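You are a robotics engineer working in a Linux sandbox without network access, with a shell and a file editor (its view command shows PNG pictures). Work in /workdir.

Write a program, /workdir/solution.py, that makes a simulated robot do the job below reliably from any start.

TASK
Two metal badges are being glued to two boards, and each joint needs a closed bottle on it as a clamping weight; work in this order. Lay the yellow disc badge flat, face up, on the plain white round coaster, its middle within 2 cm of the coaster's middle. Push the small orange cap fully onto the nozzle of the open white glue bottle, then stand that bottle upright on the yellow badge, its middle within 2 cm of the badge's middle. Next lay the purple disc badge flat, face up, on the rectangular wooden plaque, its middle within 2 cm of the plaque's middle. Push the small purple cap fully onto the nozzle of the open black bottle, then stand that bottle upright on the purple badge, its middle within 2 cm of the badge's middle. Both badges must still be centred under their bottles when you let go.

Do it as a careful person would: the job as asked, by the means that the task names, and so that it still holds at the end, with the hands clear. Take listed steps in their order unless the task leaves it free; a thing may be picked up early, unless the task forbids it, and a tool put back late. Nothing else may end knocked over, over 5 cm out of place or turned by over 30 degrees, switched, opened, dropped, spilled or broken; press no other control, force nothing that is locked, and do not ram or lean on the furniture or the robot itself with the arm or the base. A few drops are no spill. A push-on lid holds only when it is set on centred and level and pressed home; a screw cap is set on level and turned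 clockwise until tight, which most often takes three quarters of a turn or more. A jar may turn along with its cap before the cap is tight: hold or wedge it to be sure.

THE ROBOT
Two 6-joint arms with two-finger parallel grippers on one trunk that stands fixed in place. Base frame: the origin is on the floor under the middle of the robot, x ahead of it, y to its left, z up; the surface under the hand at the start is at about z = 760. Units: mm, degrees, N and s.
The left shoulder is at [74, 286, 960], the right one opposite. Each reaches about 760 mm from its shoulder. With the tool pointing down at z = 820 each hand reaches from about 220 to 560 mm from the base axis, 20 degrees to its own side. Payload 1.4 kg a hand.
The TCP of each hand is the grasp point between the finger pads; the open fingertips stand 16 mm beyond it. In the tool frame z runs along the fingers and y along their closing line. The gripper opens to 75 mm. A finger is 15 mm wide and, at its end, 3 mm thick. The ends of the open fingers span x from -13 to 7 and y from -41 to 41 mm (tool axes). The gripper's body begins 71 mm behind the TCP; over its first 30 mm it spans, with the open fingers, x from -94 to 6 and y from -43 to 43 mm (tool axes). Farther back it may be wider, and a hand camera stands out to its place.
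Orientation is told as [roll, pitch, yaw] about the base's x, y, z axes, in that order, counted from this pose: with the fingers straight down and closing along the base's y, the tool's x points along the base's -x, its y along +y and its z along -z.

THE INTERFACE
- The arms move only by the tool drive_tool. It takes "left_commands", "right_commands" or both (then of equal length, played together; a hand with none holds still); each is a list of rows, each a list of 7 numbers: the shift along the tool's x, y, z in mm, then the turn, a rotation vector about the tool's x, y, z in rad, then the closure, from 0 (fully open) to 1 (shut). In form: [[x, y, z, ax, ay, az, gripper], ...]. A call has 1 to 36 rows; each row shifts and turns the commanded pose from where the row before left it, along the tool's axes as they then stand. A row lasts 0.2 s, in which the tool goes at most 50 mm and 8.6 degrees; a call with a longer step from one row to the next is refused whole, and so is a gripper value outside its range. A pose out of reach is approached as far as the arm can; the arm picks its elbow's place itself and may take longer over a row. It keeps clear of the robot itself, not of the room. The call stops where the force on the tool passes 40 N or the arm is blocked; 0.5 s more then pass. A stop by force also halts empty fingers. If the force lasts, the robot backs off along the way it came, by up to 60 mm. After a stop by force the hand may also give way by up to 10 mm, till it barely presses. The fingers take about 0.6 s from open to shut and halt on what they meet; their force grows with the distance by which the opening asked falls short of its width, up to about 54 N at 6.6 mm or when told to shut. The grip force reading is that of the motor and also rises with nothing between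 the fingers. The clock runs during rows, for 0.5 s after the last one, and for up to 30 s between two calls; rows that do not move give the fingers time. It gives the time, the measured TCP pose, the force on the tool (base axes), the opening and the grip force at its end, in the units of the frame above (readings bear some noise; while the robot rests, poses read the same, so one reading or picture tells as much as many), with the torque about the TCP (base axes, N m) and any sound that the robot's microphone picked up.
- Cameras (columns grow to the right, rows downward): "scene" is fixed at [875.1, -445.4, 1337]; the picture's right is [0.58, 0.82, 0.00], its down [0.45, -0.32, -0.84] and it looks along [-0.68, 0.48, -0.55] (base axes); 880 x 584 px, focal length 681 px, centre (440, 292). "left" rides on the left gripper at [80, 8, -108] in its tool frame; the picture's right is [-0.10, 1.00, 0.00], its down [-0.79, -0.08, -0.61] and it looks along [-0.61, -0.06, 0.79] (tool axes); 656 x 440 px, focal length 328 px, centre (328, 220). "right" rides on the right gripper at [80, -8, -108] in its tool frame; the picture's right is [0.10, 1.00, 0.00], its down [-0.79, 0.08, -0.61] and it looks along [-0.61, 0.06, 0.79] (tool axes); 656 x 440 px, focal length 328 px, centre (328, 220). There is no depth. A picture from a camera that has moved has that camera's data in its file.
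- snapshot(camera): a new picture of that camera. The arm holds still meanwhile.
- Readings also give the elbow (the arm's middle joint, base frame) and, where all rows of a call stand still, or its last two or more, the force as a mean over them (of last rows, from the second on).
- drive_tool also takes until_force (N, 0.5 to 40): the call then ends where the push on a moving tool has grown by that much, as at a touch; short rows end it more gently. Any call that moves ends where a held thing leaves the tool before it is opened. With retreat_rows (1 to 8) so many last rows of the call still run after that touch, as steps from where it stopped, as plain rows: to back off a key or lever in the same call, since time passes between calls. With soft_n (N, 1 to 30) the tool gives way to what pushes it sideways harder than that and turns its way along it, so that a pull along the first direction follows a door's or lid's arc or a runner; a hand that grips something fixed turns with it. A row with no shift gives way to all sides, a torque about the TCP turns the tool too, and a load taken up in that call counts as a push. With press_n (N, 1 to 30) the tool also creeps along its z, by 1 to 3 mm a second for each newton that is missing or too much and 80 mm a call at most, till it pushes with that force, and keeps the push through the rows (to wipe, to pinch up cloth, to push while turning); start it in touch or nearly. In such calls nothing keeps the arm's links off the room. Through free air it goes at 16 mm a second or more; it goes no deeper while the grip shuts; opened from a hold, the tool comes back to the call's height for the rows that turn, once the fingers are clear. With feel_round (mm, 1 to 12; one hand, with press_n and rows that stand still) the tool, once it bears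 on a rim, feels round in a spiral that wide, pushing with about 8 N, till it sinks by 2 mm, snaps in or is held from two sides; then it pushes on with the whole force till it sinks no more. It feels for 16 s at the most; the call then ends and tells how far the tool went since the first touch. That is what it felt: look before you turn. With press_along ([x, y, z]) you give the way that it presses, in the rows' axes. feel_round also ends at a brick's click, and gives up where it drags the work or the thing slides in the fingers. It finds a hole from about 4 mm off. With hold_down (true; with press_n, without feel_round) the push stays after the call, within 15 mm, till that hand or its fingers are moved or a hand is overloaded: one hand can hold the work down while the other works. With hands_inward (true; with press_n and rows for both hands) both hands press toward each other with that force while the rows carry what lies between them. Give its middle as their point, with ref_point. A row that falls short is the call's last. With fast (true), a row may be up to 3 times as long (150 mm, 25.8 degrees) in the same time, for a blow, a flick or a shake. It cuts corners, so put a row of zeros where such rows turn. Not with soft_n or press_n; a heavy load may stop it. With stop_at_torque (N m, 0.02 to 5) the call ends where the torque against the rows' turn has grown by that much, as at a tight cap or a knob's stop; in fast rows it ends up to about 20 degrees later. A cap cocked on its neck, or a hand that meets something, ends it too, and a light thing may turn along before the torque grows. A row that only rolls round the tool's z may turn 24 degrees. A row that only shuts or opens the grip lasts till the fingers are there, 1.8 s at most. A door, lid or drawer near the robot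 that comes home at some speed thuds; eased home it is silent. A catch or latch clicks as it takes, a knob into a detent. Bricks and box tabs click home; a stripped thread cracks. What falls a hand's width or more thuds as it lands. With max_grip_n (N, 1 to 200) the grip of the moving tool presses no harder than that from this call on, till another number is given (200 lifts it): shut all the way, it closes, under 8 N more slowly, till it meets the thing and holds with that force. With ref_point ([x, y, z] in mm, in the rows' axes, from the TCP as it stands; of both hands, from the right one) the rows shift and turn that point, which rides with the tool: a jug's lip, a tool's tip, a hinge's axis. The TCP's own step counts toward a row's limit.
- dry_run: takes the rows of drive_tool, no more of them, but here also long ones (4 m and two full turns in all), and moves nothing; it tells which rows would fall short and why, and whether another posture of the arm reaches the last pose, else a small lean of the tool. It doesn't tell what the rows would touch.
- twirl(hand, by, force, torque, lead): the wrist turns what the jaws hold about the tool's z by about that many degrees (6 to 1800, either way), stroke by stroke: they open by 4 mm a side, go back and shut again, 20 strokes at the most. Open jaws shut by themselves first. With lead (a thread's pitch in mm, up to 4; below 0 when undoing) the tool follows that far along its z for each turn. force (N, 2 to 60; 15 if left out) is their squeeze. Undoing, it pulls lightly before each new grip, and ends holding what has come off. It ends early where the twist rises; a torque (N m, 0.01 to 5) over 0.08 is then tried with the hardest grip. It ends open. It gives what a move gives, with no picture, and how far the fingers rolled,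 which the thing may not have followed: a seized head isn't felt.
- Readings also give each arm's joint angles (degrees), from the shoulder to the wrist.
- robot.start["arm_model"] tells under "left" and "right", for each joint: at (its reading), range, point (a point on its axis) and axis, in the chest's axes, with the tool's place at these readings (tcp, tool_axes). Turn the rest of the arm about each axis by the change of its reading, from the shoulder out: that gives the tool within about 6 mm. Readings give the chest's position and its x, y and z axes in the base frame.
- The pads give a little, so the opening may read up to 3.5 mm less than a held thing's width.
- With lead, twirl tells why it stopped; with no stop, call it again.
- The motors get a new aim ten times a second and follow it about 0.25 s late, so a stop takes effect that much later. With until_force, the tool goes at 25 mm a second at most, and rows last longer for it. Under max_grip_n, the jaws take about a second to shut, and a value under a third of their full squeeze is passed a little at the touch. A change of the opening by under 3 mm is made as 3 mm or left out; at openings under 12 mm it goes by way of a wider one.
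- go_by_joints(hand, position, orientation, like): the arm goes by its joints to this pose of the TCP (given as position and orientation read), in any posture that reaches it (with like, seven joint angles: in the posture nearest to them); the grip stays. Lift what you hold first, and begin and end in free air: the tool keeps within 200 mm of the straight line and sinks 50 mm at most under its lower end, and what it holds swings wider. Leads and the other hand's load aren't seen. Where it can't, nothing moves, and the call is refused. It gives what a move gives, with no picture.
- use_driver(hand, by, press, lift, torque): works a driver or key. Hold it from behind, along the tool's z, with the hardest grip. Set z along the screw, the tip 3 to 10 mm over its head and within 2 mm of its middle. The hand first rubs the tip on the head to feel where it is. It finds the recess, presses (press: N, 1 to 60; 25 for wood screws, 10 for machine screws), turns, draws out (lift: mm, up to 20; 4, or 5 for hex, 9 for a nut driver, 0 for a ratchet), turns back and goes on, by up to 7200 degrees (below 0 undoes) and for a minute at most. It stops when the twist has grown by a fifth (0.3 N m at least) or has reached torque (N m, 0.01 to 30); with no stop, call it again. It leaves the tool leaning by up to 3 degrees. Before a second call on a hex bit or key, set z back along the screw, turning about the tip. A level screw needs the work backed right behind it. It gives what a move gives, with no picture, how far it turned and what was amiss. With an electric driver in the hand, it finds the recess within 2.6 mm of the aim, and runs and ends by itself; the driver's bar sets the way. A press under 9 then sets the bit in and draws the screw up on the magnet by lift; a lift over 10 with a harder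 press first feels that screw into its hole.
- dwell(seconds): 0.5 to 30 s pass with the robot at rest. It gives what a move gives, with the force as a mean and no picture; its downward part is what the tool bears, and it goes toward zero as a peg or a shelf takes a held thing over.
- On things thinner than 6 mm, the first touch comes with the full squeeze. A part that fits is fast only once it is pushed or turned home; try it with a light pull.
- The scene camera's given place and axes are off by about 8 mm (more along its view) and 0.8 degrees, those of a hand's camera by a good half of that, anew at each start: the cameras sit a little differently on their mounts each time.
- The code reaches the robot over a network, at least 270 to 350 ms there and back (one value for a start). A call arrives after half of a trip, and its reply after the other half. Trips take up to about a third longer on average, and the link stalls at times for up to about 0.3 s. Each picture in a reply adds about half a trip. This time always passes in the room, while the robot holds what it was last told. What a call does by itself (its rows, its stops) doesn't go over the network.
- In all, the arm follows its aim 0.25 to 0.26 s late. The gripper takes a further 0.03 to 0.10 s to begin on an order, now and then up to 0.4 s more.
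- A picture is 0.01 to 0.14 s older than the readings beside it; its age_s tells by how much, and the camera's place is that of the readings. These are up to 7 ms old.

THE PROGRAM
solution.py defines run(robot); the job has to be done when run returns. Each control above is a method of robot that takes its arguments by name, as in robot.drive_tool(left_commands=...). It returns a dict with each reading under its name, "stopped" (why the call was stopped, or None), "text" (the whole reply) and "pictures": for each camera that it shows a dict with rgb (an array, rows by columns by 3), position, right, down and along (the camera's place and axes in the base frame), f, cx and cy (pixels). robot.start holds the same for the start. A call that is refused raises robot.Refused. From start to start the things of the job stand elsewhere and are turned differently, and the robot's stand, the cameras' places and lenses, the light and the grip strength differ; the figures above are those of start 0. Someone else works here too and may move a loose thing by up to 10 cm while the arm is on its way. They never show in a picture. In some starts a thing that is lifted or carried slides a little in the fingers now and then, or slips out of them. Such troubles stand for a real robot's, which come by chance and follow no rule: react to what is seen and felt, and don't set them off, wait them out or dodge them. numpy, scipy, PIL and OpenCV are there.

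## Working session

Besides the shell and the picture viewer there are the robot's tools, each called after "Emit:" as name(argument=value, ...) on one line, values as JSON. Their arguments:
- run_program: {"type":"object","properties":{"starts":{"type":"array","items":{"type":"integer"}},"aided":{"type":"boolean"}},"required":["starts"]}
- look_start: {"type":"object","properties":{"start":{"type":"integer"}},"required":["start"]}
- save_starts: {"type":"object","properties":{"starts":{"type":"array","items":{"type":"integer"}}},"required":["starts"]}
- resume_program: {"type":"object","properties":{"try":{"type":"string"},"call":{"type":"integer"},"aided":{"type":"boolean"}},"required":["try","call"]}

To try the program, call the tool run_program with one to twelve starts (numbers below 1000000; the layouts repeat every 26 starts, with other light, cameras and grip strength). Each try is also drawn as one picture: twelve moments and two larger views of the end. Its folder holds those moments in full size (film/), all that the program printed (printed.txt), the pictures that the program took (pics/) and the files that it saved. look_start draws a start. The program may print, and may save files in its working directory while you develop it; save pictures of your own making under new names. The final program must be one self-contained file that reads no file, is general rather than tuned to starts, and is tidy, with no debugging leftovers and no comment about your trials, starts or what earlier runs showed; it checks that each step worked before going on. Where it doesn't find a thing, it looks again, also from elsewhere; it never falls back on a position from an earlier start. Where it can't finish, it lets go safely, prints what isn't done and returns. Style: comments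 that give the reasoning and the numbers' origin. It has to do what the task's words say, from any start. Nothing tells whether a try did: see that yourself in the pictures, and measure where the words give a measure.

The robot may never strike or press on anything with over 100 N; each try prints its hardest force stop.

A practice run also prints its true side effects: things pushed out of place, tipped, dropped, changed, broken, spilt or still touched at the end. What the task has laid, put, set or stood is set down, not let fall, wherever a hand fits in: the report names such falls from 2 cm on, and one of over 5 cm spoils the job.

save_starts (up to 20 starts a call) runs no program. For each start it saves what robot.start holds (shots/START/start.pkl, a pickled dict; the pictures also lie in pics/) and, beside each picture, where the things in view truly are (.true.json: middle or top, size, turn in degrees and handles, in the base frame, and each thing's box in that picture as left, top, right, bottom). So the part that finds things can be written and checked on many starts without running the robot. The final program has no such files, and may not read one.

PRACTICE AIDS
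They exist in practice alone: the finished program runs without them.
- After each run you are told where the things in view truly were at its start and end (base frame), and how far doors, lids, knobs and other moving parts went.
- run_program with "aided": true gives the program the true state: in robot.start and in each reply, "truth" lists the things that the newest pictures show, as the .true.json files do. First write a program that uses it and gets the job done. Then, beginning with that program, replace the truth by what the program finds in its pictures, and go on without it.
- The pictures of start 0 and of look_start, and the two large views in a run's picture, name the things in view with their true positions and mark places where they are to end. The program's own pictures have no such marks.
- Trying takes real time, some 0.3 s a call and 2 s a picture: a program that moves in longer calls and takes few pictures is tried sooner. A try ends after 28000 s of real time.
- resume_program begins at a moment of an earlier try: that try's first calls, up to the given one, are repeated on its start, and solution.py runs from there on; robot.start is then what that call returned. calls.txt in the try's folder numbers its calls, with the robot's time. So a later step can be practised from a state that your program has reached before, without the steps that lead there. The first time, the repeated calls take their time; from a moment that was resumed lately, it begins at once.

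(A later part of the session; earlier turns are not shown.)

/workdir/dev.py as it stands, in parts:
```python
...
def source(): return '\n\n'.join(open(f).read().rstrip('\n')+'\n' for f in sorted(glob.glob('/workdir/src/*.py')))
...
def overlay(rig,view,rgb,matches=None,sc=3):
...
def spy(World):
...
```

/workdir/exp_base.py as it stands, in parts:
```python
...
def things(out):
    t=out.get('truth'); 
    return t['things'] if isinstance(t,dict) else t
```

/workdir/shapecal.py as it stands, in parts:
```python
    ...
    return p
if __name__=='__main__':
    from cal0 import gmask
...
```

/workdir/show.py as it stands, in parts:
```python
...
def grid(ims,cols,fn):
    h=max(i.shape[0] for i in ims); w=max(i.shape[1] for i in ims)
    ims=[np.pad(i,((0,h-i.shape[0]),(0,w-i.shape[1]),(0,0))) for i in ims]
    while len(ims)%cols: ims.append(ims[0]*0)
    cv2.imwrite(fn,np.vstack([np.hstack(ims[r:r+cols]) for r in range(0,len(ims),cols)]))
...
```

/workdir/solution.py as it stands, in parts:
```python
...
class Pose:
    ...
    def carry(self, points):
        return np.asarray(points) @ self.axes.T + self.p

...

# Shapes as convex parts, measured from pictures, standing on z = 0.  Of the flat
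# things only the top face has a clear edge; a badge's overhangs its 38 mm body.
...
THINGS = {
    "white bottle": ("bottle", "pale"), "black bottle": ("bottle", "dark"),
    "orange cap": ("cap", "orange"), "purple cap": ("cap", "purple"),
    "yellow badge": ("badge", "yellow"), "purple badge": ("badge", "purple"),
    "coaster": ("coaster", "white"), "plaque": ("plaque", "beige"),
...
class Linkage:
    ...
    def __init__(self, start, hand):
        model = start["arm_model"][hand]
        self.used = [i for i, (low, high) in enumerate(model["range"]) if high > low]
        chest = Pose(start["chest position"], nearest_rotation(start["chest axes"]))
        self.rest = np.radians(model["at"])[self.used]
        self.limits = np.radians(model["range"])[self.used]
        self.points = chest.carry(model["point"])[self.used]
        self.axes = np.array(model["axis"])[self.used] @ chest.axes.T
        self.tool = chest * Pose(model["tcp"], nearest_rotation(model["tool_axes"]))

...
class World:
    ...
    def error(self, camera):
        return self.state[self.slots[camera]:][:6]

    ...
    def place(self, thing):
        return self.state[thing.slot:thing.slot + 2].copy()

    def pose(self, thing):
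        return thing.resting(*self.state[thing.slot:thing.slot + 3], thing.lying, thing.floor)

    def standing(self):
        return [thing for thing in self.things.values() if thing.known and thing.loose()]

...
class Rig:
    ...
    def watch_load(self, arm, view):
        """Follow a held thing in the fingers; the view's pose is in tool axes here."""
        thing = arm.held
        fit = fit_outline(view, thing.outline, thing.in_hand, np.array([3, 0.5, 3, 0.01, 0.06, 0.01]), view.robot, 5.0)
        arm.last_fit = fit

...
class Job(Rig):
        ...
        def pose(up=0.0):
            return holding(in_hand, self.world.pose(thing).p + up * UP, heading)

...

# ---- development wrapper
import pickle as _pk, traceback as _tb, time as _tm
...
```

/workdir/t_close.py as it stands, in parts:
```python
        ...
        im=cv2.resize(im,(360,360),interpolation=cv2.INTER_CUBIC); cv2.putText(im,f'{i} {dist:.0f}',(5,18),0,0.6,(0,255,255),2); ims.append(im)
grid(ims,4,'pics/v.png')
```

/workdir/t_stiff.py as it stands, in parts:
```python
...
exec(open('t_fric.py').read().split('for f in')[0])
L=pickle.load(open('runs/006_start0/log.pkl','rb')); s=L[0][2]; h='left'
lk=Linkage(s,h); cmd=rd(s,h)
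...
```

Emit:
run_program(starts=[4], aided=true)

```text
start 4: the program ran to its end; ended at 287 s after 195 calls; force stops 0; side effects: none; picture: runs/008_start4/film.png
truly, at the start (base frame, mm): badge blank middle [360.0, 170.0, 763.0], turned -90.0 degrees; blank coaster middle [450.0, 130.0, 762.0], turned -90.0 degrees; glue bottle middle [450.0, 250.0, 832.0], turned -90.0 degrees; badge blank middle [350.0, -120.0, 763.0], turned -90.0 degrees; wooden plaque middle [450.0, -70.0, 767.0], turned -90.0 degrees; resin bottle middle [450.0, -210.0, 832.0], turned -90.0 degrees; resin bottle cap middle [350.0, 70.0, 773.0], turned -90.0 degrees; glue bottle cap middle [350.0, -10.0, 773.0], turned -90.0 degrees; order card middle [570.0, 360.0, 760.0], turned -86.0 degrees
truly, at the end (base frame, mm): badge blank middle [452.0, 130.0, 767.0], turned -78.0 degrees; blank coaster middle [450.0, 130.0, 762.0], turned -90.0 degrees; glue bottle middle [452.0, 129.0, 842.0], turned -106.0 degrees; badge blank middle [451.0, -70.0, 777.0], turned -80.0 degrees; wooden plaque middle [450.0, -70.0, 767.0], turned -90.0 degrees; resin bottle middle [452.0, -69.0, 852.0], turned -69.0 degrees; glue bottle cap middle [452.0, 129.0, 905.0], turned -69.0 degrees; resin bottle cap middle [452.0, -69.0, 916.0], turned -95.0 degrees; order card middle [570.0, 360.0, 760.0], turned -86.0 degrees
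truly, parts that move: flamingo pencil pouch zip slider slides from 0 (shut) to 209 (open) mm: 0 at the start, 0 to 0 on the way, 0 at the end; flamingo pencil pouch flap turns from 0 (shut) to 40 (open) degrees: -0 at the start, -0 to -0 on the way, -0 at the end; mailer lid turns from 0 (shut) to 115 (open) degrees: 105 at the start, 105 to 105 on the way, 105 at the end; mesh zip pouch flap turns from 0 (shut) to 40 (open) degrees: -0 at the start, -0 to -0 on the way, -0 at the end
```

View /workdir/runs/008_start4/film.png

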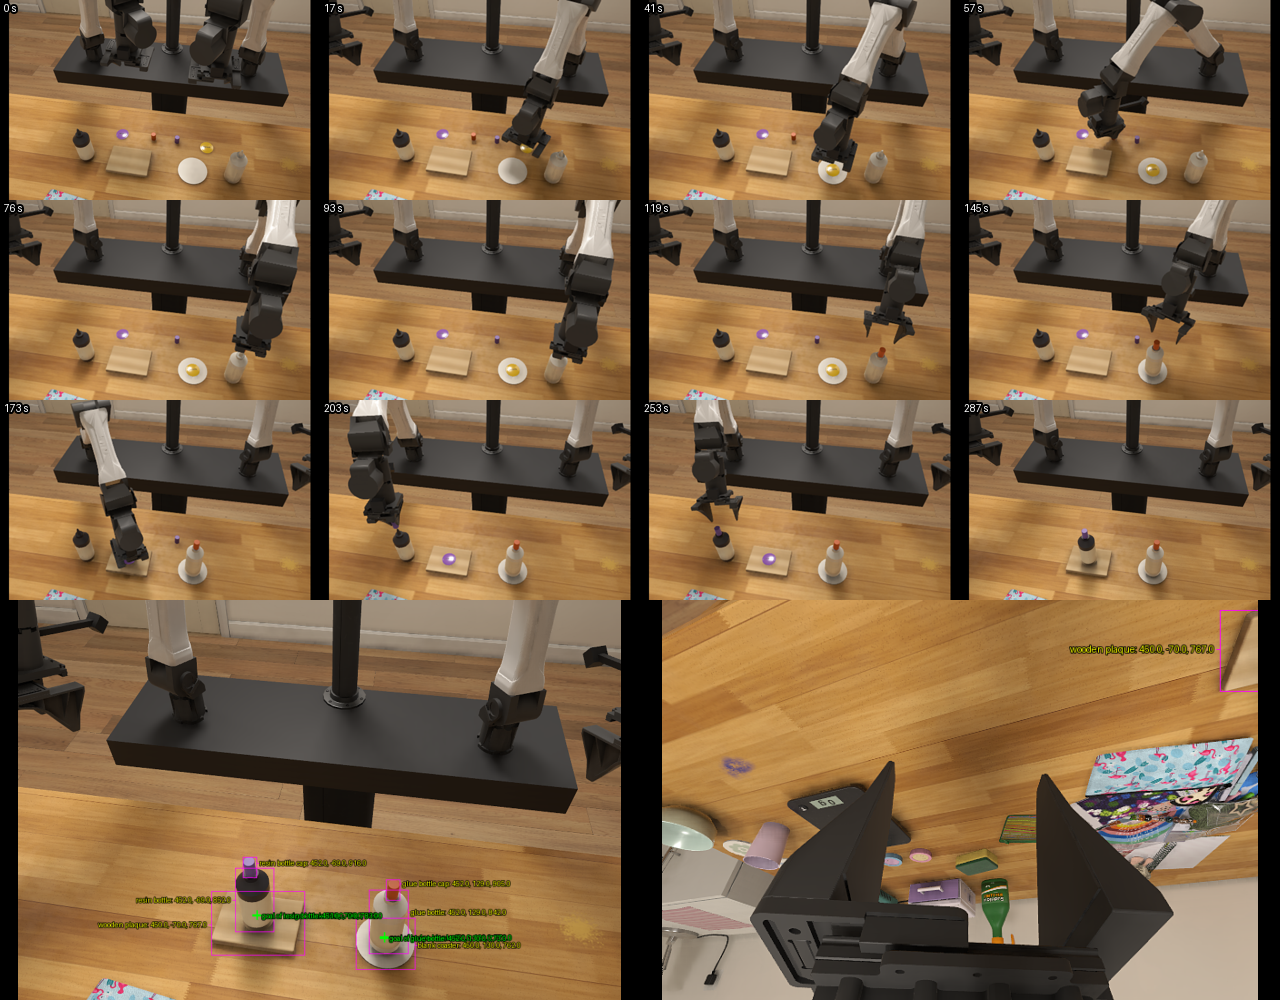

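```bash
cd /workdir; cat > replay.py <<'E'
"""Replay a logged try through the solution that ran (or src with --src); prints what it did and saw."""
from dev import *
from PIL import Image
import traceback
np.set_printoptions(precision=1,suppress=True,linewidth=200)
NAMES={'blank coaster':'coaster','glue bottle':'white bottle','resin bottle':'black bottle','wooden plaque':'plaque','glue bottle cap':'orange cap','resin bottle cap':'purple cap'}
class End(BaseException): pass
class Fake:
    class Refused(Exception): pass
    def __init__(s,d,verbose=True):
        s.d=d; s.log=pickle.load(open(d+'/log.pkl','rb')); s.i=0; s.truth={}; s.verbose=verbose
        s.files=sorted(glob.glob(d+'/pics/*.png')); s.start=s.fill(0); s.job=None
    def fill(s,i):
        o=dict(s.log[i][2]); o['pictures']={c:dict(p) for c,p in o.get('pictures',{}).items()}
        for c,p in o['pictures'].items():
            f=s.d+'/pics/%03d_%s.png'%(i,c)
            if not os.path.exists(f): f=[x for x in s.files if x.endswith(c+'.png') and np.allclose(json.load(open(x[:-3]+'json'))['position'],p['position'],atol=.06)][0]
            p['rgb']=np.array(Image.open(f).convert('RGB'))
        for t in o.get('truth') or []:
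            k=NAMES.get(t['name'])
            if t['name']=='badge blank':
                old={n:np.hypot(*(np.array(s.truth[n]['centre'])-t['centre'])[:2]) for n in ('yellow badge','purple badge') if n in s.truth}
                if i==0:
                    ys=sorted(x['centre'][1] for x in o['truth'] if x['name']=='badge blank'); k='yellow badge' if t['centre'][1]==ys[-1] else 'purple badge'
                else: k=min(old,key=old.get)
            if k: s.truth[k]=dict(t,at=i)
        return o
    def __getattr__(s,name):
        def f(**kw):
            s.i+=1
            if s.i>=len(s.log): raise End('log ended')
            n,k,o=s.log[s.i]
            if n!=name or set(k)!=set(kw) or k.get('camera')!=kw.get('camera'): raise End(f'diverged at {s.i}: {n} {list(k)} vs {name} {list(kw)}')
            if 'refused' in o: raise s.Refused(o['refused'])
            return s.fill(s.i)
        return f
def replay(d,src=False,show=(),quiet=False,hook=None):
    ns={}; code=source() if src else open(d+'/solution.py').read().split('# ---- development wrapper')[0]
    exec(compile(code,'sol','exec'),ns); F=Fake(d); rec=spy(ns['World']); ims=[]
    Arm,Rig=ns['Arm'],ns['Rig']; P=(lambda *a:None) if quiet else print
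    def caller():
        return '/'.join(f.name for f in traceback.extract_stack() if f.filename=='sol' and f.name not in('run','work','send','drive','bring','look'))
    om=Arm.move; goal={}
    def move(self,*g,**k): goal[self]=g[-1]; return om(self,*g,**k)
    Arm.move=move
    osend=Arm.send
    def send(self,rows,**k):
        before=self.tool
        try: return osend(self,rows,**k)
        finally:
            o=F.log[min(F.i,len(F.log)-1)][2]; g=goal.pop(self,None); t=self.tool
            extra=[l for l in o['text'].split('\n') if not l.startswith(('t:','left_','right_','chest','left j','right j','truth'))]
            P(f"{F.i:3d} {self.hand[0]} t{o.get('t',0):.0f} n{len(rows)} {caller()} tcp",t.p,*(('miss',t.p-g.p,np.degrees(ns['turn_of'](t.axes@g.axes.T))) if g else ('went',t.p-before.p)),'F',self.force,'w',self.opening,*[e[:200] for e in extra])
    Arm.send=send
    olook=Rig.look
    def look(self,camera,*a,**k):
        rec.clear(); seen=olook(self,camera,*a,**k); moved=rec.pop('moved',None); w=self.world; v=self.views[camera]
        E={t.name:w.place(t)-F.truth[t.name]['centre'][:2] for t in w.standing() if t.name in F.truth}
        arm=self.arms.get(camera); txt=''
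        if arm and arm.held:
            h=arm.held; pose=arm.tool*h.in_hand
            if h.name in F.truth and F.truth[h.name]['at']==F.i:
                txt+=f" HELD err {pose.carry([0,0,{'cap':13.3,'badge':3,'bottle':72}[h.kind]])-F.truth[h.name]['centre']} tilt true {F.truth[h.name].get('tilt')} est {np.degrees(np.arccos(pose.axes[2,2])):.1f}"
            f=getattr(arm,'last_fit',None)
            if f: txt+=f" fit {f.change*[1,1,1,57,57,57]} sup {f.support:.2f} seen {f.seen:.2f}"
        P(f"{F.i:3d} LOOK {camera} {caller()} err",w.error(camera)*[1,1,1,57,57,57],*(['MOVED',moved] if moved else []),' '.join(f"{''.join(x[0] for x in t.name.split())+t.name[-1]}{E.get(t.name,w.place(t))}{'' if t not in rec else '' if rec[t].support>.85 else '(%.2f)'%rec[t].support}" for t in self.things.values() if t in seen),txt,*(['UNKNOWN',u] if (u:=[t.name for t in self.things.values() if not t.known]) else []))
        if hook: hook(ns,self,F,camera,seen,rec)
        if F.i in show:
            im=overlay(self,v,F.fill(F.i)['pictures'][camera]['rgb'],rec,1.5 if len(show)>2 else 2); cv2.putText(im,str(F.i),(5,25),0,0.9,(0,255,255),2); ims.append(im)
        return seen
    Rig.look=look
    try: ns['run'](F)
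    except End as e: print(e)
    except Exception: traceback.print_exc()
    if ims:
        from show import grid; grid(ims,2 if len(ims)>1 else 1,'pics/v.png')
if __name__=='__main__':
    d=glob.glob('runs/%03d_*'%int(sys.argv[1]))[0]
    replay(d,'--src' in sys.argv,[int(a) for a in sys.argv[2:] if a.isdigit()],'-q' in sys.argv)
E
python3 replay.py 8 > /tmp/r8.txt; head -105 /tmp/r8.txt | cut -c1-290
```

```text
  0 LOOK scene  err [ 0.2  1.   1.8 -0.4  0.1 -0. ] wbe[-0.6  0.2] bbe[ 0.3 -0.8] ocp[ 0.9 -0.4] pcp[ 0.5 -0.3] ybe[ 0.1 -0. ] pbe[ 0.6 -0.5] cr[ 0.2 -0.2] pe[ 0.4 -0.5] 
  0 LOOK left  err [-0.5 -0.3  0.1 -0.8 -0.   0.3] bbe[ 0.3 -0.3] ocp[ 0.1 -0.3] pcp[-0.1 -0.3] ybe[-0.1 -0. ] pbe[ 0.  -0.4] cr[-0.  -0.1] pe[-0.1 -0.4] 
  0 LOOK right  err [ 2.7 -2.6 -1.1 -2.8 -0.3 -0.3] wbe[-1.4  1.2](0.72) ocp[-1.5  1.2] pcp[-1.7  1. ] ybe[-1.9  0.6] pbe[-1.6  1.2] cr[-2.   0.6] pe[-2.1  1. ] 
  1 r t5 n10 park/travel/move tcp [ 286.5 -405.5 1020.4] miss [ 0.1 -0.1  0.4] [ 0.1 -0.1 -0.3] F [-1.7  2.4 -2.7] w 75.0
  2 l t6 n1 take/fingers tcp [ 295.   151.1 1014.8] went [0.1 0.1 0. ] F [0.1 0.  0.2] w 70.0
  3 l t8 n7 take/travel/move tcp [347.6 174.3 822.2] miss [-0.2 -0.8  0.6] [ 0.2 -0.  -0.3] F [-0.2 -1.4  1.9] w 70.0
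  4 LOOK left take/see err [-3.2  0.2 -0.4 -0.8 -0.   0.4] MOVED ['white bottle'] wbe[-8.7 -0.2] ocp[-0.8  0.3] pcp[-1.8  0.1] ybe[-2.8 -0.4] pbe[0.2 1.3] cr[-2.7  0.7] 
  5 l t11 n4 take/move tcp [356.  171.2 780.4] miss [-0.   1.1 -0.2] [-0.  -0.2  0.1] F [-4.5  1.4  1.6] w 70.0
  6 LOOK left take/see err [-3.4  0.8  0.4 -0.7 -0.1  0.5] ocp[-0.8  0.6] pcp[-1.8  0.2] ybe[-2.8 -0.3] cr[-2.3  0.8] 
  7 l t12 n1 take/settle/move tcp [353.5 170.9 780.5] miss [-2.5  0.7 -0.1] [ 0.1  0.5 -0.1] F [-3.3  1.5  1. ] w 70.0
  8 l t14 n2 take/settle/move tcp [360.5 169.3 780.6] miss [ 4.5 -0.9 -0.1] [-0.4 -0.8  0.2] F [-1.9  0.6  1.4] w 70.0
  9 l t15 n3 take/settle/move tcp [349.  174.3 777.5] miss [-7.   4.1 -3.1] [0.6 1.5 0.1] F [-2.6 -0.1  0.3] w 70.0
 10 l t17 n4 take/settle/move tcp [359.4 168.2 781.4] miss [ 3.4 -2.1  0.7] [-0.2 -0.7  0.1] F [ 1.5  0.8 -2.4] w 70.0
 11 l t19 n4 take/lower/move tcp [357.9 170.6 776.9] miss [1.9 0.4 1.8] [-0.3 -0.5  0.3] F [-3.7 -0.4  2.8] w 70.0
 12 l t20 n2 take/relax tcp [358.2 170.7 777.3] went [0.3 0.1 0.4] F [ 0.2 -1.3  0.2] w 70.0
 13 l t24 n3 take/fingers tcp [358.7 171.3 777.5] went [0.5 0.6 0.2] F [ 0.2 -0.8 -0.2] w 37.0
 14 LOOK left take err [-3.9  0.8  0.7 -0.5 -0.   0.7] ocp[-0.8  1.2] pcp[-1.8  0.3] cr[-2.3  1.1] pe[-1.1  1.5]  HELD err [-4.   0.4 -1. ] tilt true 2 est 0.2 fit [-0.8 -0.1 -0.5 -0.7 -0.5  0.2] sup 1.00 seen 0.71
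 15 l t26 n5 take/move tcp [356.7 172.1 801.9] miss [-1.   1.  -0.6] [0.1 0.4 0.1] F [ 0.5 -0.2 -2.7] w 37.0
 16 LOOK left take err [-5.  -0.2 -0.3 -0.6 -0.   1. ] wbe[-8.5  0.6] ocp[-0.6  0.8] pcp[-2.3 -0.1] pbe[1.5 1.7] cr[-3.3  1.5] pe[-0.2  1.8]  HELD err [-4.7 -0.4 -1.3] tilt true 2 est 0.6 fit [-1.1 -0.3 -0.4 -0.2 -1.6  0. ] sup 0.79 seen 0.72
 17 l t29 n6 set_down/travel/move tcp [448.6 130.6 807.7] miss [ 1.1 -0.7  4.1] [-0.2 -0.4 -0. ] F [0.7 0.4 0.4] w 37.0
 18 LOOK left set_down/see err [-3.5 -0.2  0.9 -0.7 -0.1  0.9]   HELD err [-4.2 -1.6  0. ] tilt true 2 est 0.4 fit [-0.8 -0.1 -0.5 -0.7 -0.5  0.2] sup 1.00 seen 0.71Traceback (most recent call last):
  File "/workdir/replay.py", line 72, in replay
    try: ns['run'](F)
         ~~~~~~~~~^^^
  File "sol", line 1181, in run
  File "sol", line 1173, in work
  File "sol", line 1163, in bring
  File "sol", line 1115, in set_down
  File "sol", line 1051, in see
Setback: the coaster is not where it was
```

```bash
cd /workdir && ls && wc -l src/* && cat src/a_geometry.py src/b_vision.py
```

```text
build.py
cal0.py
cal1.py
cal2.py
cal3.py
cal4.py
cams.pkl
colors.py
colors2.py
dev.py
devwrap.py
dump.py
e1.py
e2.py
e3.py
exp_base.py
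fing.pkl
fing.py
kin.py
mont.py
pics
replay.py
runs
shapecal.py
shots
show.py
solution.py
src
start0
t_close.py
t_dq.py
t_fric.py
t_ov.py
t_prof.py
t_reach.py
t_stiff.py
t_survey.py
vis0.py
  247 src/a_geometry.py
  218 src/b_vision.py
  193 src/c_world.py
  171 src/d_arm.py
  142 src/e_rig.py
  204 src/f_job.py
 1175 total
"""Glue two badges to two boards and weigh each down with a closed bottle.

The arm readings are off by millimetres and degrees, far more than a 16 mm cap
on a nozzle allows.  So every picture is matched against the outlines of the
things of the job, and one filter keeps the places of these things together
with the present error of each arm.  All moves are planned in that corrected
frame.  Units are mm, N and radians, except where a name says degrees.
"""
from types import SimpleNamespace

import cv2
import numpy as np
from scipy.spatial.transform import Rotation

HANDS = ("left", "right")
UP = np.array([0.0, 0.0, 1.0])
TABLE_Z = 760.0          # given; the filter takes up what it is off by
FULL_OPENING = 75.0      # given


# ------------------------------------------------------------------ geometry

def turn(vector):
    """The rotation matrix of a rotation vector."""
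    angle = np.linalg.norm(vector)
    if angle < 1e-12:
        return np.eye(3)
    x, y, z = np.asarray(vector) / angle
    k = np.array([[0, -z, y], [z, 0, -x], [-y, x, 0]])
    return np.eye(3) + np.sin(angle) * k + (1 - np.cos(angle)) * k @ k


def turn_of(matrix):
    return Rotation.from_matrix(matrix).as_rotvec()


def nearest_rotation(columns):
    return Rotation.from_matrix(np.array(columns, float).T).as_matrix()


def length(vector):
    return float(np.linalg.norm(vector))


def ramp(value, zero, one):
    return np.clip((value - zero) / (one - zero), 0, 1)


class Pose:
    """A place and its axes; `a * b` is b, given in a, as seen from outside."""

    def __init__(self, p=(0, 0, 0), axes=np.eye(3)):
        self.p, self.axes = np.array(p, float), np.array(axes, float)

    def __mul__(self, other):
        return Pose(self.p + self.axes @ other.p, self.axes @ other.axes)

    def inverse(self):
        return Pose(-self.axes.T @ self.p, self.axes.T)

    def carry(self, points):
        return np.asarray(points) @ self.axes.T + self.p

    def moved(self, shift, spin=(0, 0, 0)):
        """Shifted, and turned about its own origin, along the outer axes."""
        return Pose(self.p + shift, turn(spin) @ self.axes)

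    def towards(self, other, part):
        return self.moved(part * (other.p - self.p), part * turn_of(other.axes @ self.axes.T))


FINGERS_DOWN = np.diag([-1.0, 1.0, -1.0])     # the tool's axes at roll = pitch = yaw = 0


def level(heading):
    return np.array([np.cos(heading), np.sin(heading), 0.0])


def tool_axes(heading, lean):
    """Fingers closing level, leaning forward by `lean` along `heading`."""
    return turn(heading * UP) @ turn([0, -lean, 0]) @ FINGERS_DOWN


def lathe(*rings):
    """The corners of a convex body of revolution, from its (radius, height) rings."""
    angle = np.linspace(0, 2 * np.pi, 48, endpoint=False)
    return np.vstack([np.c_[r * np.cos(angle), r * np.sin(angle), np.full(48, z)] for r, z in rings])


def block(xs, ys, zs):
    return np.array([[x, y, z] for x in xs for y in ys for z in zs], float)


def surface_points(parts):
    """Points spread over convex parts: along the lines between any two of their corners."""
    steps = np.linspace(0, 1, 5)[:, None, None]
    points = []
    for part in parts:
        part = part[::4] if len(part) > 40 else part
        first, second = np.triu_indices(len(part), 1)
        points.append((part[first] * (1 - steps) + part[second] * steps).reshape(-1, 3))
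    return 2 * np.unique(np.round(np.vstack(points) / 2), axis=0)


# ------------------------------------------------- the things and the gripper

# Shapes as convex parts, measured from pictures, standing on z = 0.  Of the flat
# things only the top face has a clear edge; a badge's overhangs its 38 mm body.
# A bottle is a body with a shoulder, a collar and a tapering nozzle.
COLLAR_Z, NOZZLE_Z = 122.0, 144.0
CAP = lathe((7.7, 0.3), (7.7, 27))
BOTTLE = [lathe((24.1, 0), (24.1, 99.5), (10.9, 114.3)), lathe((10.9, 114.3), (10.9, COLLAR_Z))]
NOZZLE = lathe((5.5, COLLAR_Z), (5.5, 129.5), (1.9, NOZZLE_Z))
SHAPES = {
    "badge": [lathe((21.5, 4.2), (8, 5.8))],
    "coaster": [lathe((45.2, 4))],
    "plaque": [block((-64.4, 64.4), (-44.6, 44.6), (12.7,))],
    "cap": [CAP],
    "bottle": BOTTLE + [NOZZLE],
}
# (radius, height) of the body that can be gripped or bumped into
SIZES = {"badge": (19.0, 6.0), "coaster": (45.0, 4.0), "plaque": (79.0, 14.0),
         "cap": (8.0, 27.0), "bottle": (24.0, 149.0)}
# name: kind, colour class
THINGS = {
    "white bottle": ("bottle", "pale"), "black bottle": ("bottle", "dark"),
    "orange cap": ("cap", "orange"), "purple cap": ("cap", "purple"),
    "yellow badge": ("badge", "yellow"), "purple badge": ("badge", "purple"),
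    "coaster": ("coaster", "white"), "plaque": ("plaque", "beige"),
}

# A finger's outline as its camera sees it: (x, distance outward from the pad,
# z) in tool axes, down the outer edge to the tip and back up the far edge.
FINGER_OUTLINE = np.array([
    [6.5, 19.7, -41], [6.5, 13.0, -25], [6.5, 7.0, -10.5], [6.5, 4.9, 3], [6.5, 2.7, 15],
    [6.5, 0, 15], [-4.5, 0, 15], [-11.9, 0, 7], [-18.5, 0, -1], [-32.8, 0, -23]])
FINGERTIP = np.array([6.5, 0, 15.5])     # the corner that is lowest when the tool leans forward


def gripper_parts(opening):
    """The gripper as convex parts in tool axes: two per finger, then its body."""
    tip = block((-5, 7), (0, 3), (16,))
    knee = block((-26, 7), (0, 7), (-10,))
    root = block((-60, 7), (0, 27), (-57, -71))
    parts = [(np.vstack(part) + [0, opening / 2, 0]) * [1, side, 1]
             for side in (-1, 1) for part in ((tip, knee), (knee, root))]
    return parts + [block((-94, 7), (-62, 62), (-101, -71))]


# What follows behind the gripper, with some room to spare: the camera on its stalk and the wrist.
CAMERA_AND_WRIST = [block((62, 104), (-28, 28), (-132, -88)), block((0, 70), (-15, 15), (-140, -105)),
                    block((-88, 0), (-45, 45), (-285, -101))]


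class Thing:
    def __init__(self, name, slot):
        self.name, self.slot = name, slot       # slot: where the filter keeps x, y and heading
        self.kind, self.colour = THINGS[name]
        self.radius, self.height = SIZES[self.kind]
        self.known = False                      # has a place in the filter
        self.touched = False                    # has been in a hand, so it may have fallen over
        self.lying = False                      # on its side
        self.floor = TABLE_Z                    # the height of what it rests on
        self.holder = None                      # the arm that holds it
        self.in_hand = None                     # then: its pose in tool axes
        self.cap = None                         # of a bottle: the cap that is on it
        self.bottle = None                      # of a cap: the bottle it is on

    def parts(self):
        return BOTTLE + [CAP + COLLAR_Z * UP] if self.cap else SHAPES[self.kind]

    def outline(self, view, pose):
        points, normals = view.outline([pose.carry(part) for part in self.parts()])
        # A bottle's foot is left out: the label's edge just above it is easily taken for it.
        keep = pose.inverse().carry(points)[:, 2] > (12 if self.kind == "bottle" else -1)
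        return points[keep], normals[keep]

    def loose(self):
        return self.holder is None and self.bottle is None

    def top(self):
        return self.floor + (2 * self.radius if self.lying else self.height)

    def resting(self, x, y, heading, lying, floor):
        """Its pose with its middle over (x, y); lying, its top points along the heading."""
        spot = Pose([x, y, floor], turn(heading * UP))
        if lying:
            return spot * Pose([-self.height / 2, 0, self.radius], turn([0, np.pi / 2, 0]))
        return spot


# ---------------------------------------------------------------- kinematics

class Linkage:
    """One arm's six moving joints, from the model that the robot hands over."""

    def __init__(self, start, hand):
        model = start["arm_model"][hand]
        self.used = [i for i, (low, high) in enumerate(model["range"]) if high > low]
        chest = Pose(start["chest position"], nearest_rotation(start["chest axes"]))
        self.rest = np.radians(model["at"])[self.used]
        self.limits = np.radians(model["range"])[self.used]
        self.points = chest.carry(model["point"])[self.used]
        self.axes = np.array(model["axis"])[self.used] @ chest.axes.T
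        self.tool = chest * Pose(model["tcp"], nearest_rotation(model["tool_axes"]))

    def forward(self, angles):
        """The tool's pose, and each joint's point and axis."""
        frame, points, axes = Pose(), [], []
        for point, axis, change in zip(self.points, self.axes, angles - self.rest):
            points.append(frame.carry(point))
            axes.append(frame.axes @ axis)
            spin = turn(axis * change)
            frame = frame * Pose(point - spin @ point, spin)
        return frame * self.tool, np.array(points), np.array(axes)

    def slope(self, angles):
        """How the TCP shifts and turns per radian of each joint."""
        tool, points, axes = self.forward(angles)
        return np.vstack([np.cross(axes, tool.p - points).T, axes.T])

    def solve(self, goal, angles=None):
        """Joint angles for a tool pose (damped least squares), or None."""
        angles = self.rest if angles is None else angles
        lever = 200.0      # weighs a radian like the shift it makes over the hand's length
        for _ in range(30):
            tool, points, axes = self.forward(angles)
            miss = np.r_[goal.p - tool.p, lever * turn_of(goal.axes @ tool.axes.T)]
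            if length(miss) < 0.05:
                return angles
            slope = np.vstack([np.cross(axes, tool.p - points).T, lever * axes.T])
            step = np.linalg.solve(slope.T @ slope + min(100, 10 * length(miss)) * np.eye(6), slope.T @ miss)
            angles = np.clip(angles + step * min(1, 0.35 / np.abs(step).max()), *self.limits.T)
        return None

    def slack(self, angles):
        """How far the tightest joint is from its limit; the elbow's limit is the stretched arm."""
        return float(np.minimum(angles - self.limits[:, 0], self.limits[:, 1] - angles).min())

    def heading_to(self, point):
        return float(np.arctan2(*(point - self.points[0])[1::-1]))




class Setback(Exception):
    """A step did not work; the job is taken up again from what the cameras then show."""
# ------------------------------------------------------------------ pictures

# From red, green and blue to brightness, red over green and green over blue.
TONES = np.float32([[0, 1, 0], [1, -1, 1], [0, 0, -1]])


def sample(image, pixels):
    """The image's values at pixel positions of any array shape."""
    grid = pixels.reshape(-1, 2).astype(np.float32)
    count = len(grid)
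    grid = np.pad(grid, ((0, -count % 1024), (0, 0))).reshape(-1, 1024, 2)   # remap takes short rows only
    values = cv2.remap(image, grid, None, cv2.INTER_LINEAR, borderMode=cv2.BORDER_REPLICATE)
    return values.reshape(-1, *image.shape[2:])[:count].reshape(*pixels.shape[:-1], *image.shape[2:])


def within(polygon, pixels):
    sides = np.roll(polygon, -1, 0) - polygon
    outward = np.c_[sides[:, 1], -sides[:, 0]]
    return (pixels @ outward.T < (polygon * outward).sum(1)).all(1)


class View:
    """One picture, with the pose that its camera is believed to have had."""

    def __init__(self, picture, pose):
        self.pose, self.focal = pose, picture["f"]
        self.centre = np.array([picture["cx"], picture["cy"]]) - 0.5
        self.smooth = cv2.GaussianBlur(picture["rgb"].astype(np.float32), (0, 0), 0.7)
        self.size = np.array(self.smooth.shape[1::-1])
        self.classes = {}

    def sort_colours(self):
        """Grade each pixel from 0 to 1 for each colour class.

        The wood of the table serves as the white balance.  Each ramp lies about
        midway between the measured tones of a thing and of what it could be
        mistaken for."""
        image = np.log(self.smooth + 6) @ TONES      # exposure and colour cast only add constants here
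        tones = image[::4, ::4].reshape(-1, 3)
        wood = np.array([0, 0.32, 0.58])
        for spread in (0.25, 0.15):
            near = np.hypot(2 * (tones[:, 1] - wood[1]), tones[:, 2] - wood[2]) < spread
            wood = np.median(tones[near] if near.any() else tones, axis=0)
        light, red, yellow = np.moveaxis(image - np.float32(wood), 2, 0)
        grey = -red - yellow          # 0 for wood, 0.4 for plaque and labels, 0.75 for white
        plain = ramp(yellow, -0.8, -0.65) * ramp(red, -0.5, -0.36) * ramp(red, 0.02, -0.04)
        pale = plain * ramp(grey, 0.13, 0.28) * ramp(light, -0.95, -0.65)
        self.classes = {
            "yellow": (ramp(yellow - 2 * red, 0.25, 0.5) * ramp(red, 0.12, 0.03) * ramp(red, -0.36, -0.26)
                       * ramp(light, -0.8, -0.5)),
            "orange": ramp(red, 0.18, 0.32) * ramp(yellow, -0.35, -0.15),
            "purple": ramp(yellow, -0.55, -0.75) * ramp(red, -0.24, -0.12) * ramp(red, 0.4, 0.28),
            "white": plain * ramp(grey, 0.45, 0.6) * ramp(light, -0.5, -0.2),
            "beige": pale * ramp(grey, 0.68, 0.56),
            "pale": pale,
            "dark": ramp(light, -0.35, -0.7) * ramp(red, 0.25, 0.12),
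        }
        self.classes["label"] = np.maximum(pale, self.classes["dark"])
        self.classes["wood"] = ramp(np.hypot(1.5 * red, yellow), 0.42, 0.28) * ramp(light, -1.0, -0.7)

    def project(self, points):
        """Pixels and depths of points."""
        local = (points - self.pose.p) @ self.pose.axes
        depth = local[..., 2]
        return self.focal * local[..., :2] / np.maximum(depth, 5)[..., None] + self.centre, depth

    def gradient(self, points, normals):
        """How many pixels each point's image moves along its normal per mm of shift."""
        local = (points - self.pose.p) @ self.pose.axes
        along = -(normals * local[:, :2]).sum(1) / local[:, 2]
        return (self.focal / local[:, 2:] * np.c_[normals, along]) @ self.pose.axes.T

    def cover(self, parts, margin):
        """The depth from which these convex parts hide what lies behind, per pixel."""
        cover = np.full(self.size[::-1], np.inf, np.float32)
        for part in sorted(parts, key=lambda part: -self.project(part)[1].min()):
            pixels, depth = self.project(part)
            if depth.max() > 5:
                hull = cv2.convexHull(np.clip(pixels, -2e4, 2e4).astype(np.int32))
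                cv2.fillConvexPoly(cover, hull, float(depth.min()))
                cv2.polylines(cover, [hull], True, float(depth.min()), 2 * margin + 1)
        return cover

    def visible(self, points, cover):
        pixels, depth = self.project(points)
        inside = ((pixels > 3) & (pixels < self.size - 4)).all(-1) & (depth > 15)
        column, row = np.moveaxis(np.clip(pixels, 0, self.size - 1).astype(int), -1, 0)
        return pixels, inside & (depth < cover[row, column])

    def outline(self, parts):
        """Points 2.5 px apart on the outline of convex parts, and its outward normals."""
        hulls = []
        for part in parts:
            pixels, depth = self.project(part)
            if depth.min() < 15:
                return np.zeros((0, 3)), np.zeros((0, 2))
            corners = cv2.convexHull(pixels.astype(np.float32), returnPoints=False)[:, 0]
            hulls.append((part[corners], pixels[corners]))
        points, normals = [], []
        for corners, pixels in hulls:
            sides = np.roll(pixels, -1, 0) - pixels
            lengths = np.linalg.norm(sides, axis=1) + 1e-9
            starts = np.r_[0, np.cumsum(lengths)]
            way = np.arange(0, starts[-1], max(2.5, starts[-1] / 300))
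            side = np.searchsorted(starts, way, side="right") - 1
            part = ((way - starts[side]) / lengths[side])[:, None]
            point = corners[side] * (1 - part) + np.roll(corners, -1, 0)[side] * part
            normal = np.c_[sides[side, 1], -sides[side, 0]] / lengths[side, None]
            outer = np.ones(len(way), bool)
            for _, other in hulls:
                if other is not pixels:
                    outer &= ~within(other, self.project(point)[0] + normal)
            points.append(point[outer])
            normals.append(normal[outer])
        return np.vstack(points), np.vstack(normals)

    def edges(self, pixels, normals, reach, dark_inside=False):
        """The offset along each normal of the best edge within reach, and its strength."""
        steps = np.arange(-reach - 1.5, reach + 1.6, 0.5)
        line = pixels[:, None] + normals[:, None] * steps[:, None]
        if dark_inside:
            profile = sample(self.smooth, line).mean(2)
            jump = (profile[:, 4:] - profile[:, :-4]) / 60
        else:
            beside = normals[:, None, ::-1] * [-1, 1]
            profile = sum(sample(self.smooth, line + k * beside) for k in (-1, 0, 1)) / 3
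            # Contrast is taken relative to the line's mean; the 60 keeps dark channels' noise down.
            profile = profile / (profile.mean(1, keepdims=True) + 60) @ TONES * [1.3, 1.6, 1.4]
            jump = np.linalg.norm(profile[:, 4:] - profile[:, :-4], axis=2)
        steps = steps[2:-2]
        best = np.clip((jump * np.exp(-0.5 * (steps / reach) ** 2)).argmax(1), 1, len(steps) - 2)
        before, peak, after = (jump[np.arange(len(best)), best + k] for k in (-1, 0, 1))
        fraction = np.clip(0.5 * (before - after) / np.minimum(before - 2 * peak + after, -1e-6), -1, 1)
        return steps[best] + 0.5 * fraction, peak


EDGE_NOISE = 1.0     # px; edges are found to 0.3 px, but neighbours err alike


def fit_outline(view, outline, guess, spread, cover, reach, dark_inside=False):
    """Move a body from its guessed pose until `outline(view, pose)` lies on edges of the picture.

    `spread` is how far it may shift (3 values) and turn (3).  The result tells
    which share of the outline is in sight and which share of that has an edge."""
    change = np.zeros(6)
    for reach in (reach, reach, 0.7 * reach, max(0.5 * reach, 2.0), 2.0, 2.0):
        pose = guess.moved(change[:3], change[3:])
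        points, normals = outline(view, pose)
        pixels, seen = view.visible(points, cover)
        if seen.sum() < 8:
            return None
        points, normals, pixels = points[seen], normals[seen], pixels[seen]
        offsets, strength = view.edges(pixels, normals, reach, dark_inside)
        gradient = view.gradient(points, normals)
        slope = np.c_[gradient, np.cross(points - pose.p, gradient)]
        step = np.zeros(6)
        for _ in range(4):
            misses = offsets - slope @ step
            weights = ramp(strength, 0.03, 0.25) / (1 + (4 * misses / reach) ** 2) / EDGE_NOISE ** 2
            stiffness = slope.T @ (slope * weights[:, None]) + np.diag(spread ** -2.0)
            step = np.linalg.solve(stiffness, slope.T @ (weights * offsets) - change / spread ** 2)
        change += step
    misses = offsets - slope @ step
    return SimpleNamespace(
        pose=guess.moved(change[:3], change[3:]), change=change, stiffness=stiffness, seen=seen.mean(),
        support=np.mean((np.abs(misses) < 1.0) & (strength > 0.08)), count=int(seen.sum()),
        points=pose.inverse().carry(points), normals=normals, weights=weights,
        targets=pixels + normals * offsets[:, None])


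def probes(thing, pose, camera):
    """Points that should show the thing's colours, and points around it that should not.

    Gives (colour class, points, whether inside).  Those of a cylinder lie in the
    plane through its axis that faces the camera."""
    around = np.linspace(0, 2 * np.pi, 12, endpoint=False)
    circle = np.c_[np.cos(around), np.sin(around), 0 * around]
    if thing.kind == "plaque":
        frame = np.vstack([block((-1, -0.4, 0.4, 1), (-1, 1), (0,)), block((-1, 1), (-0.4, 0.4), (0,))])
        groups = [(thing.colour, np.vstack([frame * [55, 35, 0], frame[::2] * [30, 20, 0]]) + 14 * UP, True),
                  (thing.colour, frame * [78, 58, 0] + 7 * UP, False)]
    elif thing.kind in ("badge", "coaster"):
        radius = SHAPES[thing.kind][0][0, 0]
        groups = [(thing.colour, np.vstack([0.8 * circle, 0.45 * circle[::2]]) * radius + 4 * UP, True),
                  (thing.colour, circle * (1.1 * radius + 6) + 3 * UP, False)]
    else:
        sight = pose.inverse().carry(camera) * [1, 1, 0]
        side = np.cross(UP, sight / max(length(sight), 1e-6))

        def sheet(offsets, heights):
            return np.array([side * offset + UP * height for offset in offsets for height in heights])

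        if thing.kind == "cap":
            groups = [(thing.colour, sheet((-4.5, 0, 4.5), (3, 10, 17, 24)), True),
                      (thing.colour, np.vstack([sheet((-13, 13), (3, 10, 17, 24)), sheet((0,), (-22, 48))]), False)]
        else:
            # Both bottles wear a pale label; their own colour shows at shoulder and collar.
            groups = [("label", sheet((-17, 0, 17), (8, 30, 50, 70)), True),
                      ("pale", sheet((-18, 18), (28, 42, 56)), True),
                      (thing.colour, np.vstack([sheet((-16, 0, 16), (92, 100)), sheet((0,), (110, 118))]), True),
                      ("label", np.vstack([sheet((-31, 31), (8, 30, 50, 70, 92)), sheet((-22, 22), (140,))]), False)]
    return [(colour, pose.carry(points), inside) for colour, points, inside in groups]


def colour_scores(view, groups, shifts, cover):
    """How well the probes match when shifted by each of `shifts`: up to 1, and 0 if out of sight."""
    inner, outer = np.ones(len(shifts)), np.zeros(len(shifts))
    for colour, points, inside in groups:
        pixels, seen = view.visible(shifts[:, None] + points, cover)
        # Hidden probes count for nothing; at least half of a group has to speak.
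        mean = (sample(view.classes[colour], pixels) * seen).sum(1) / np.maximum(seen.sum(1), len(points) / 2)
        if inside:
            inner = np.minimum(inner, mean)
        else:
            outer = mean
    return inner * (1 - 0.8 * outer)
```

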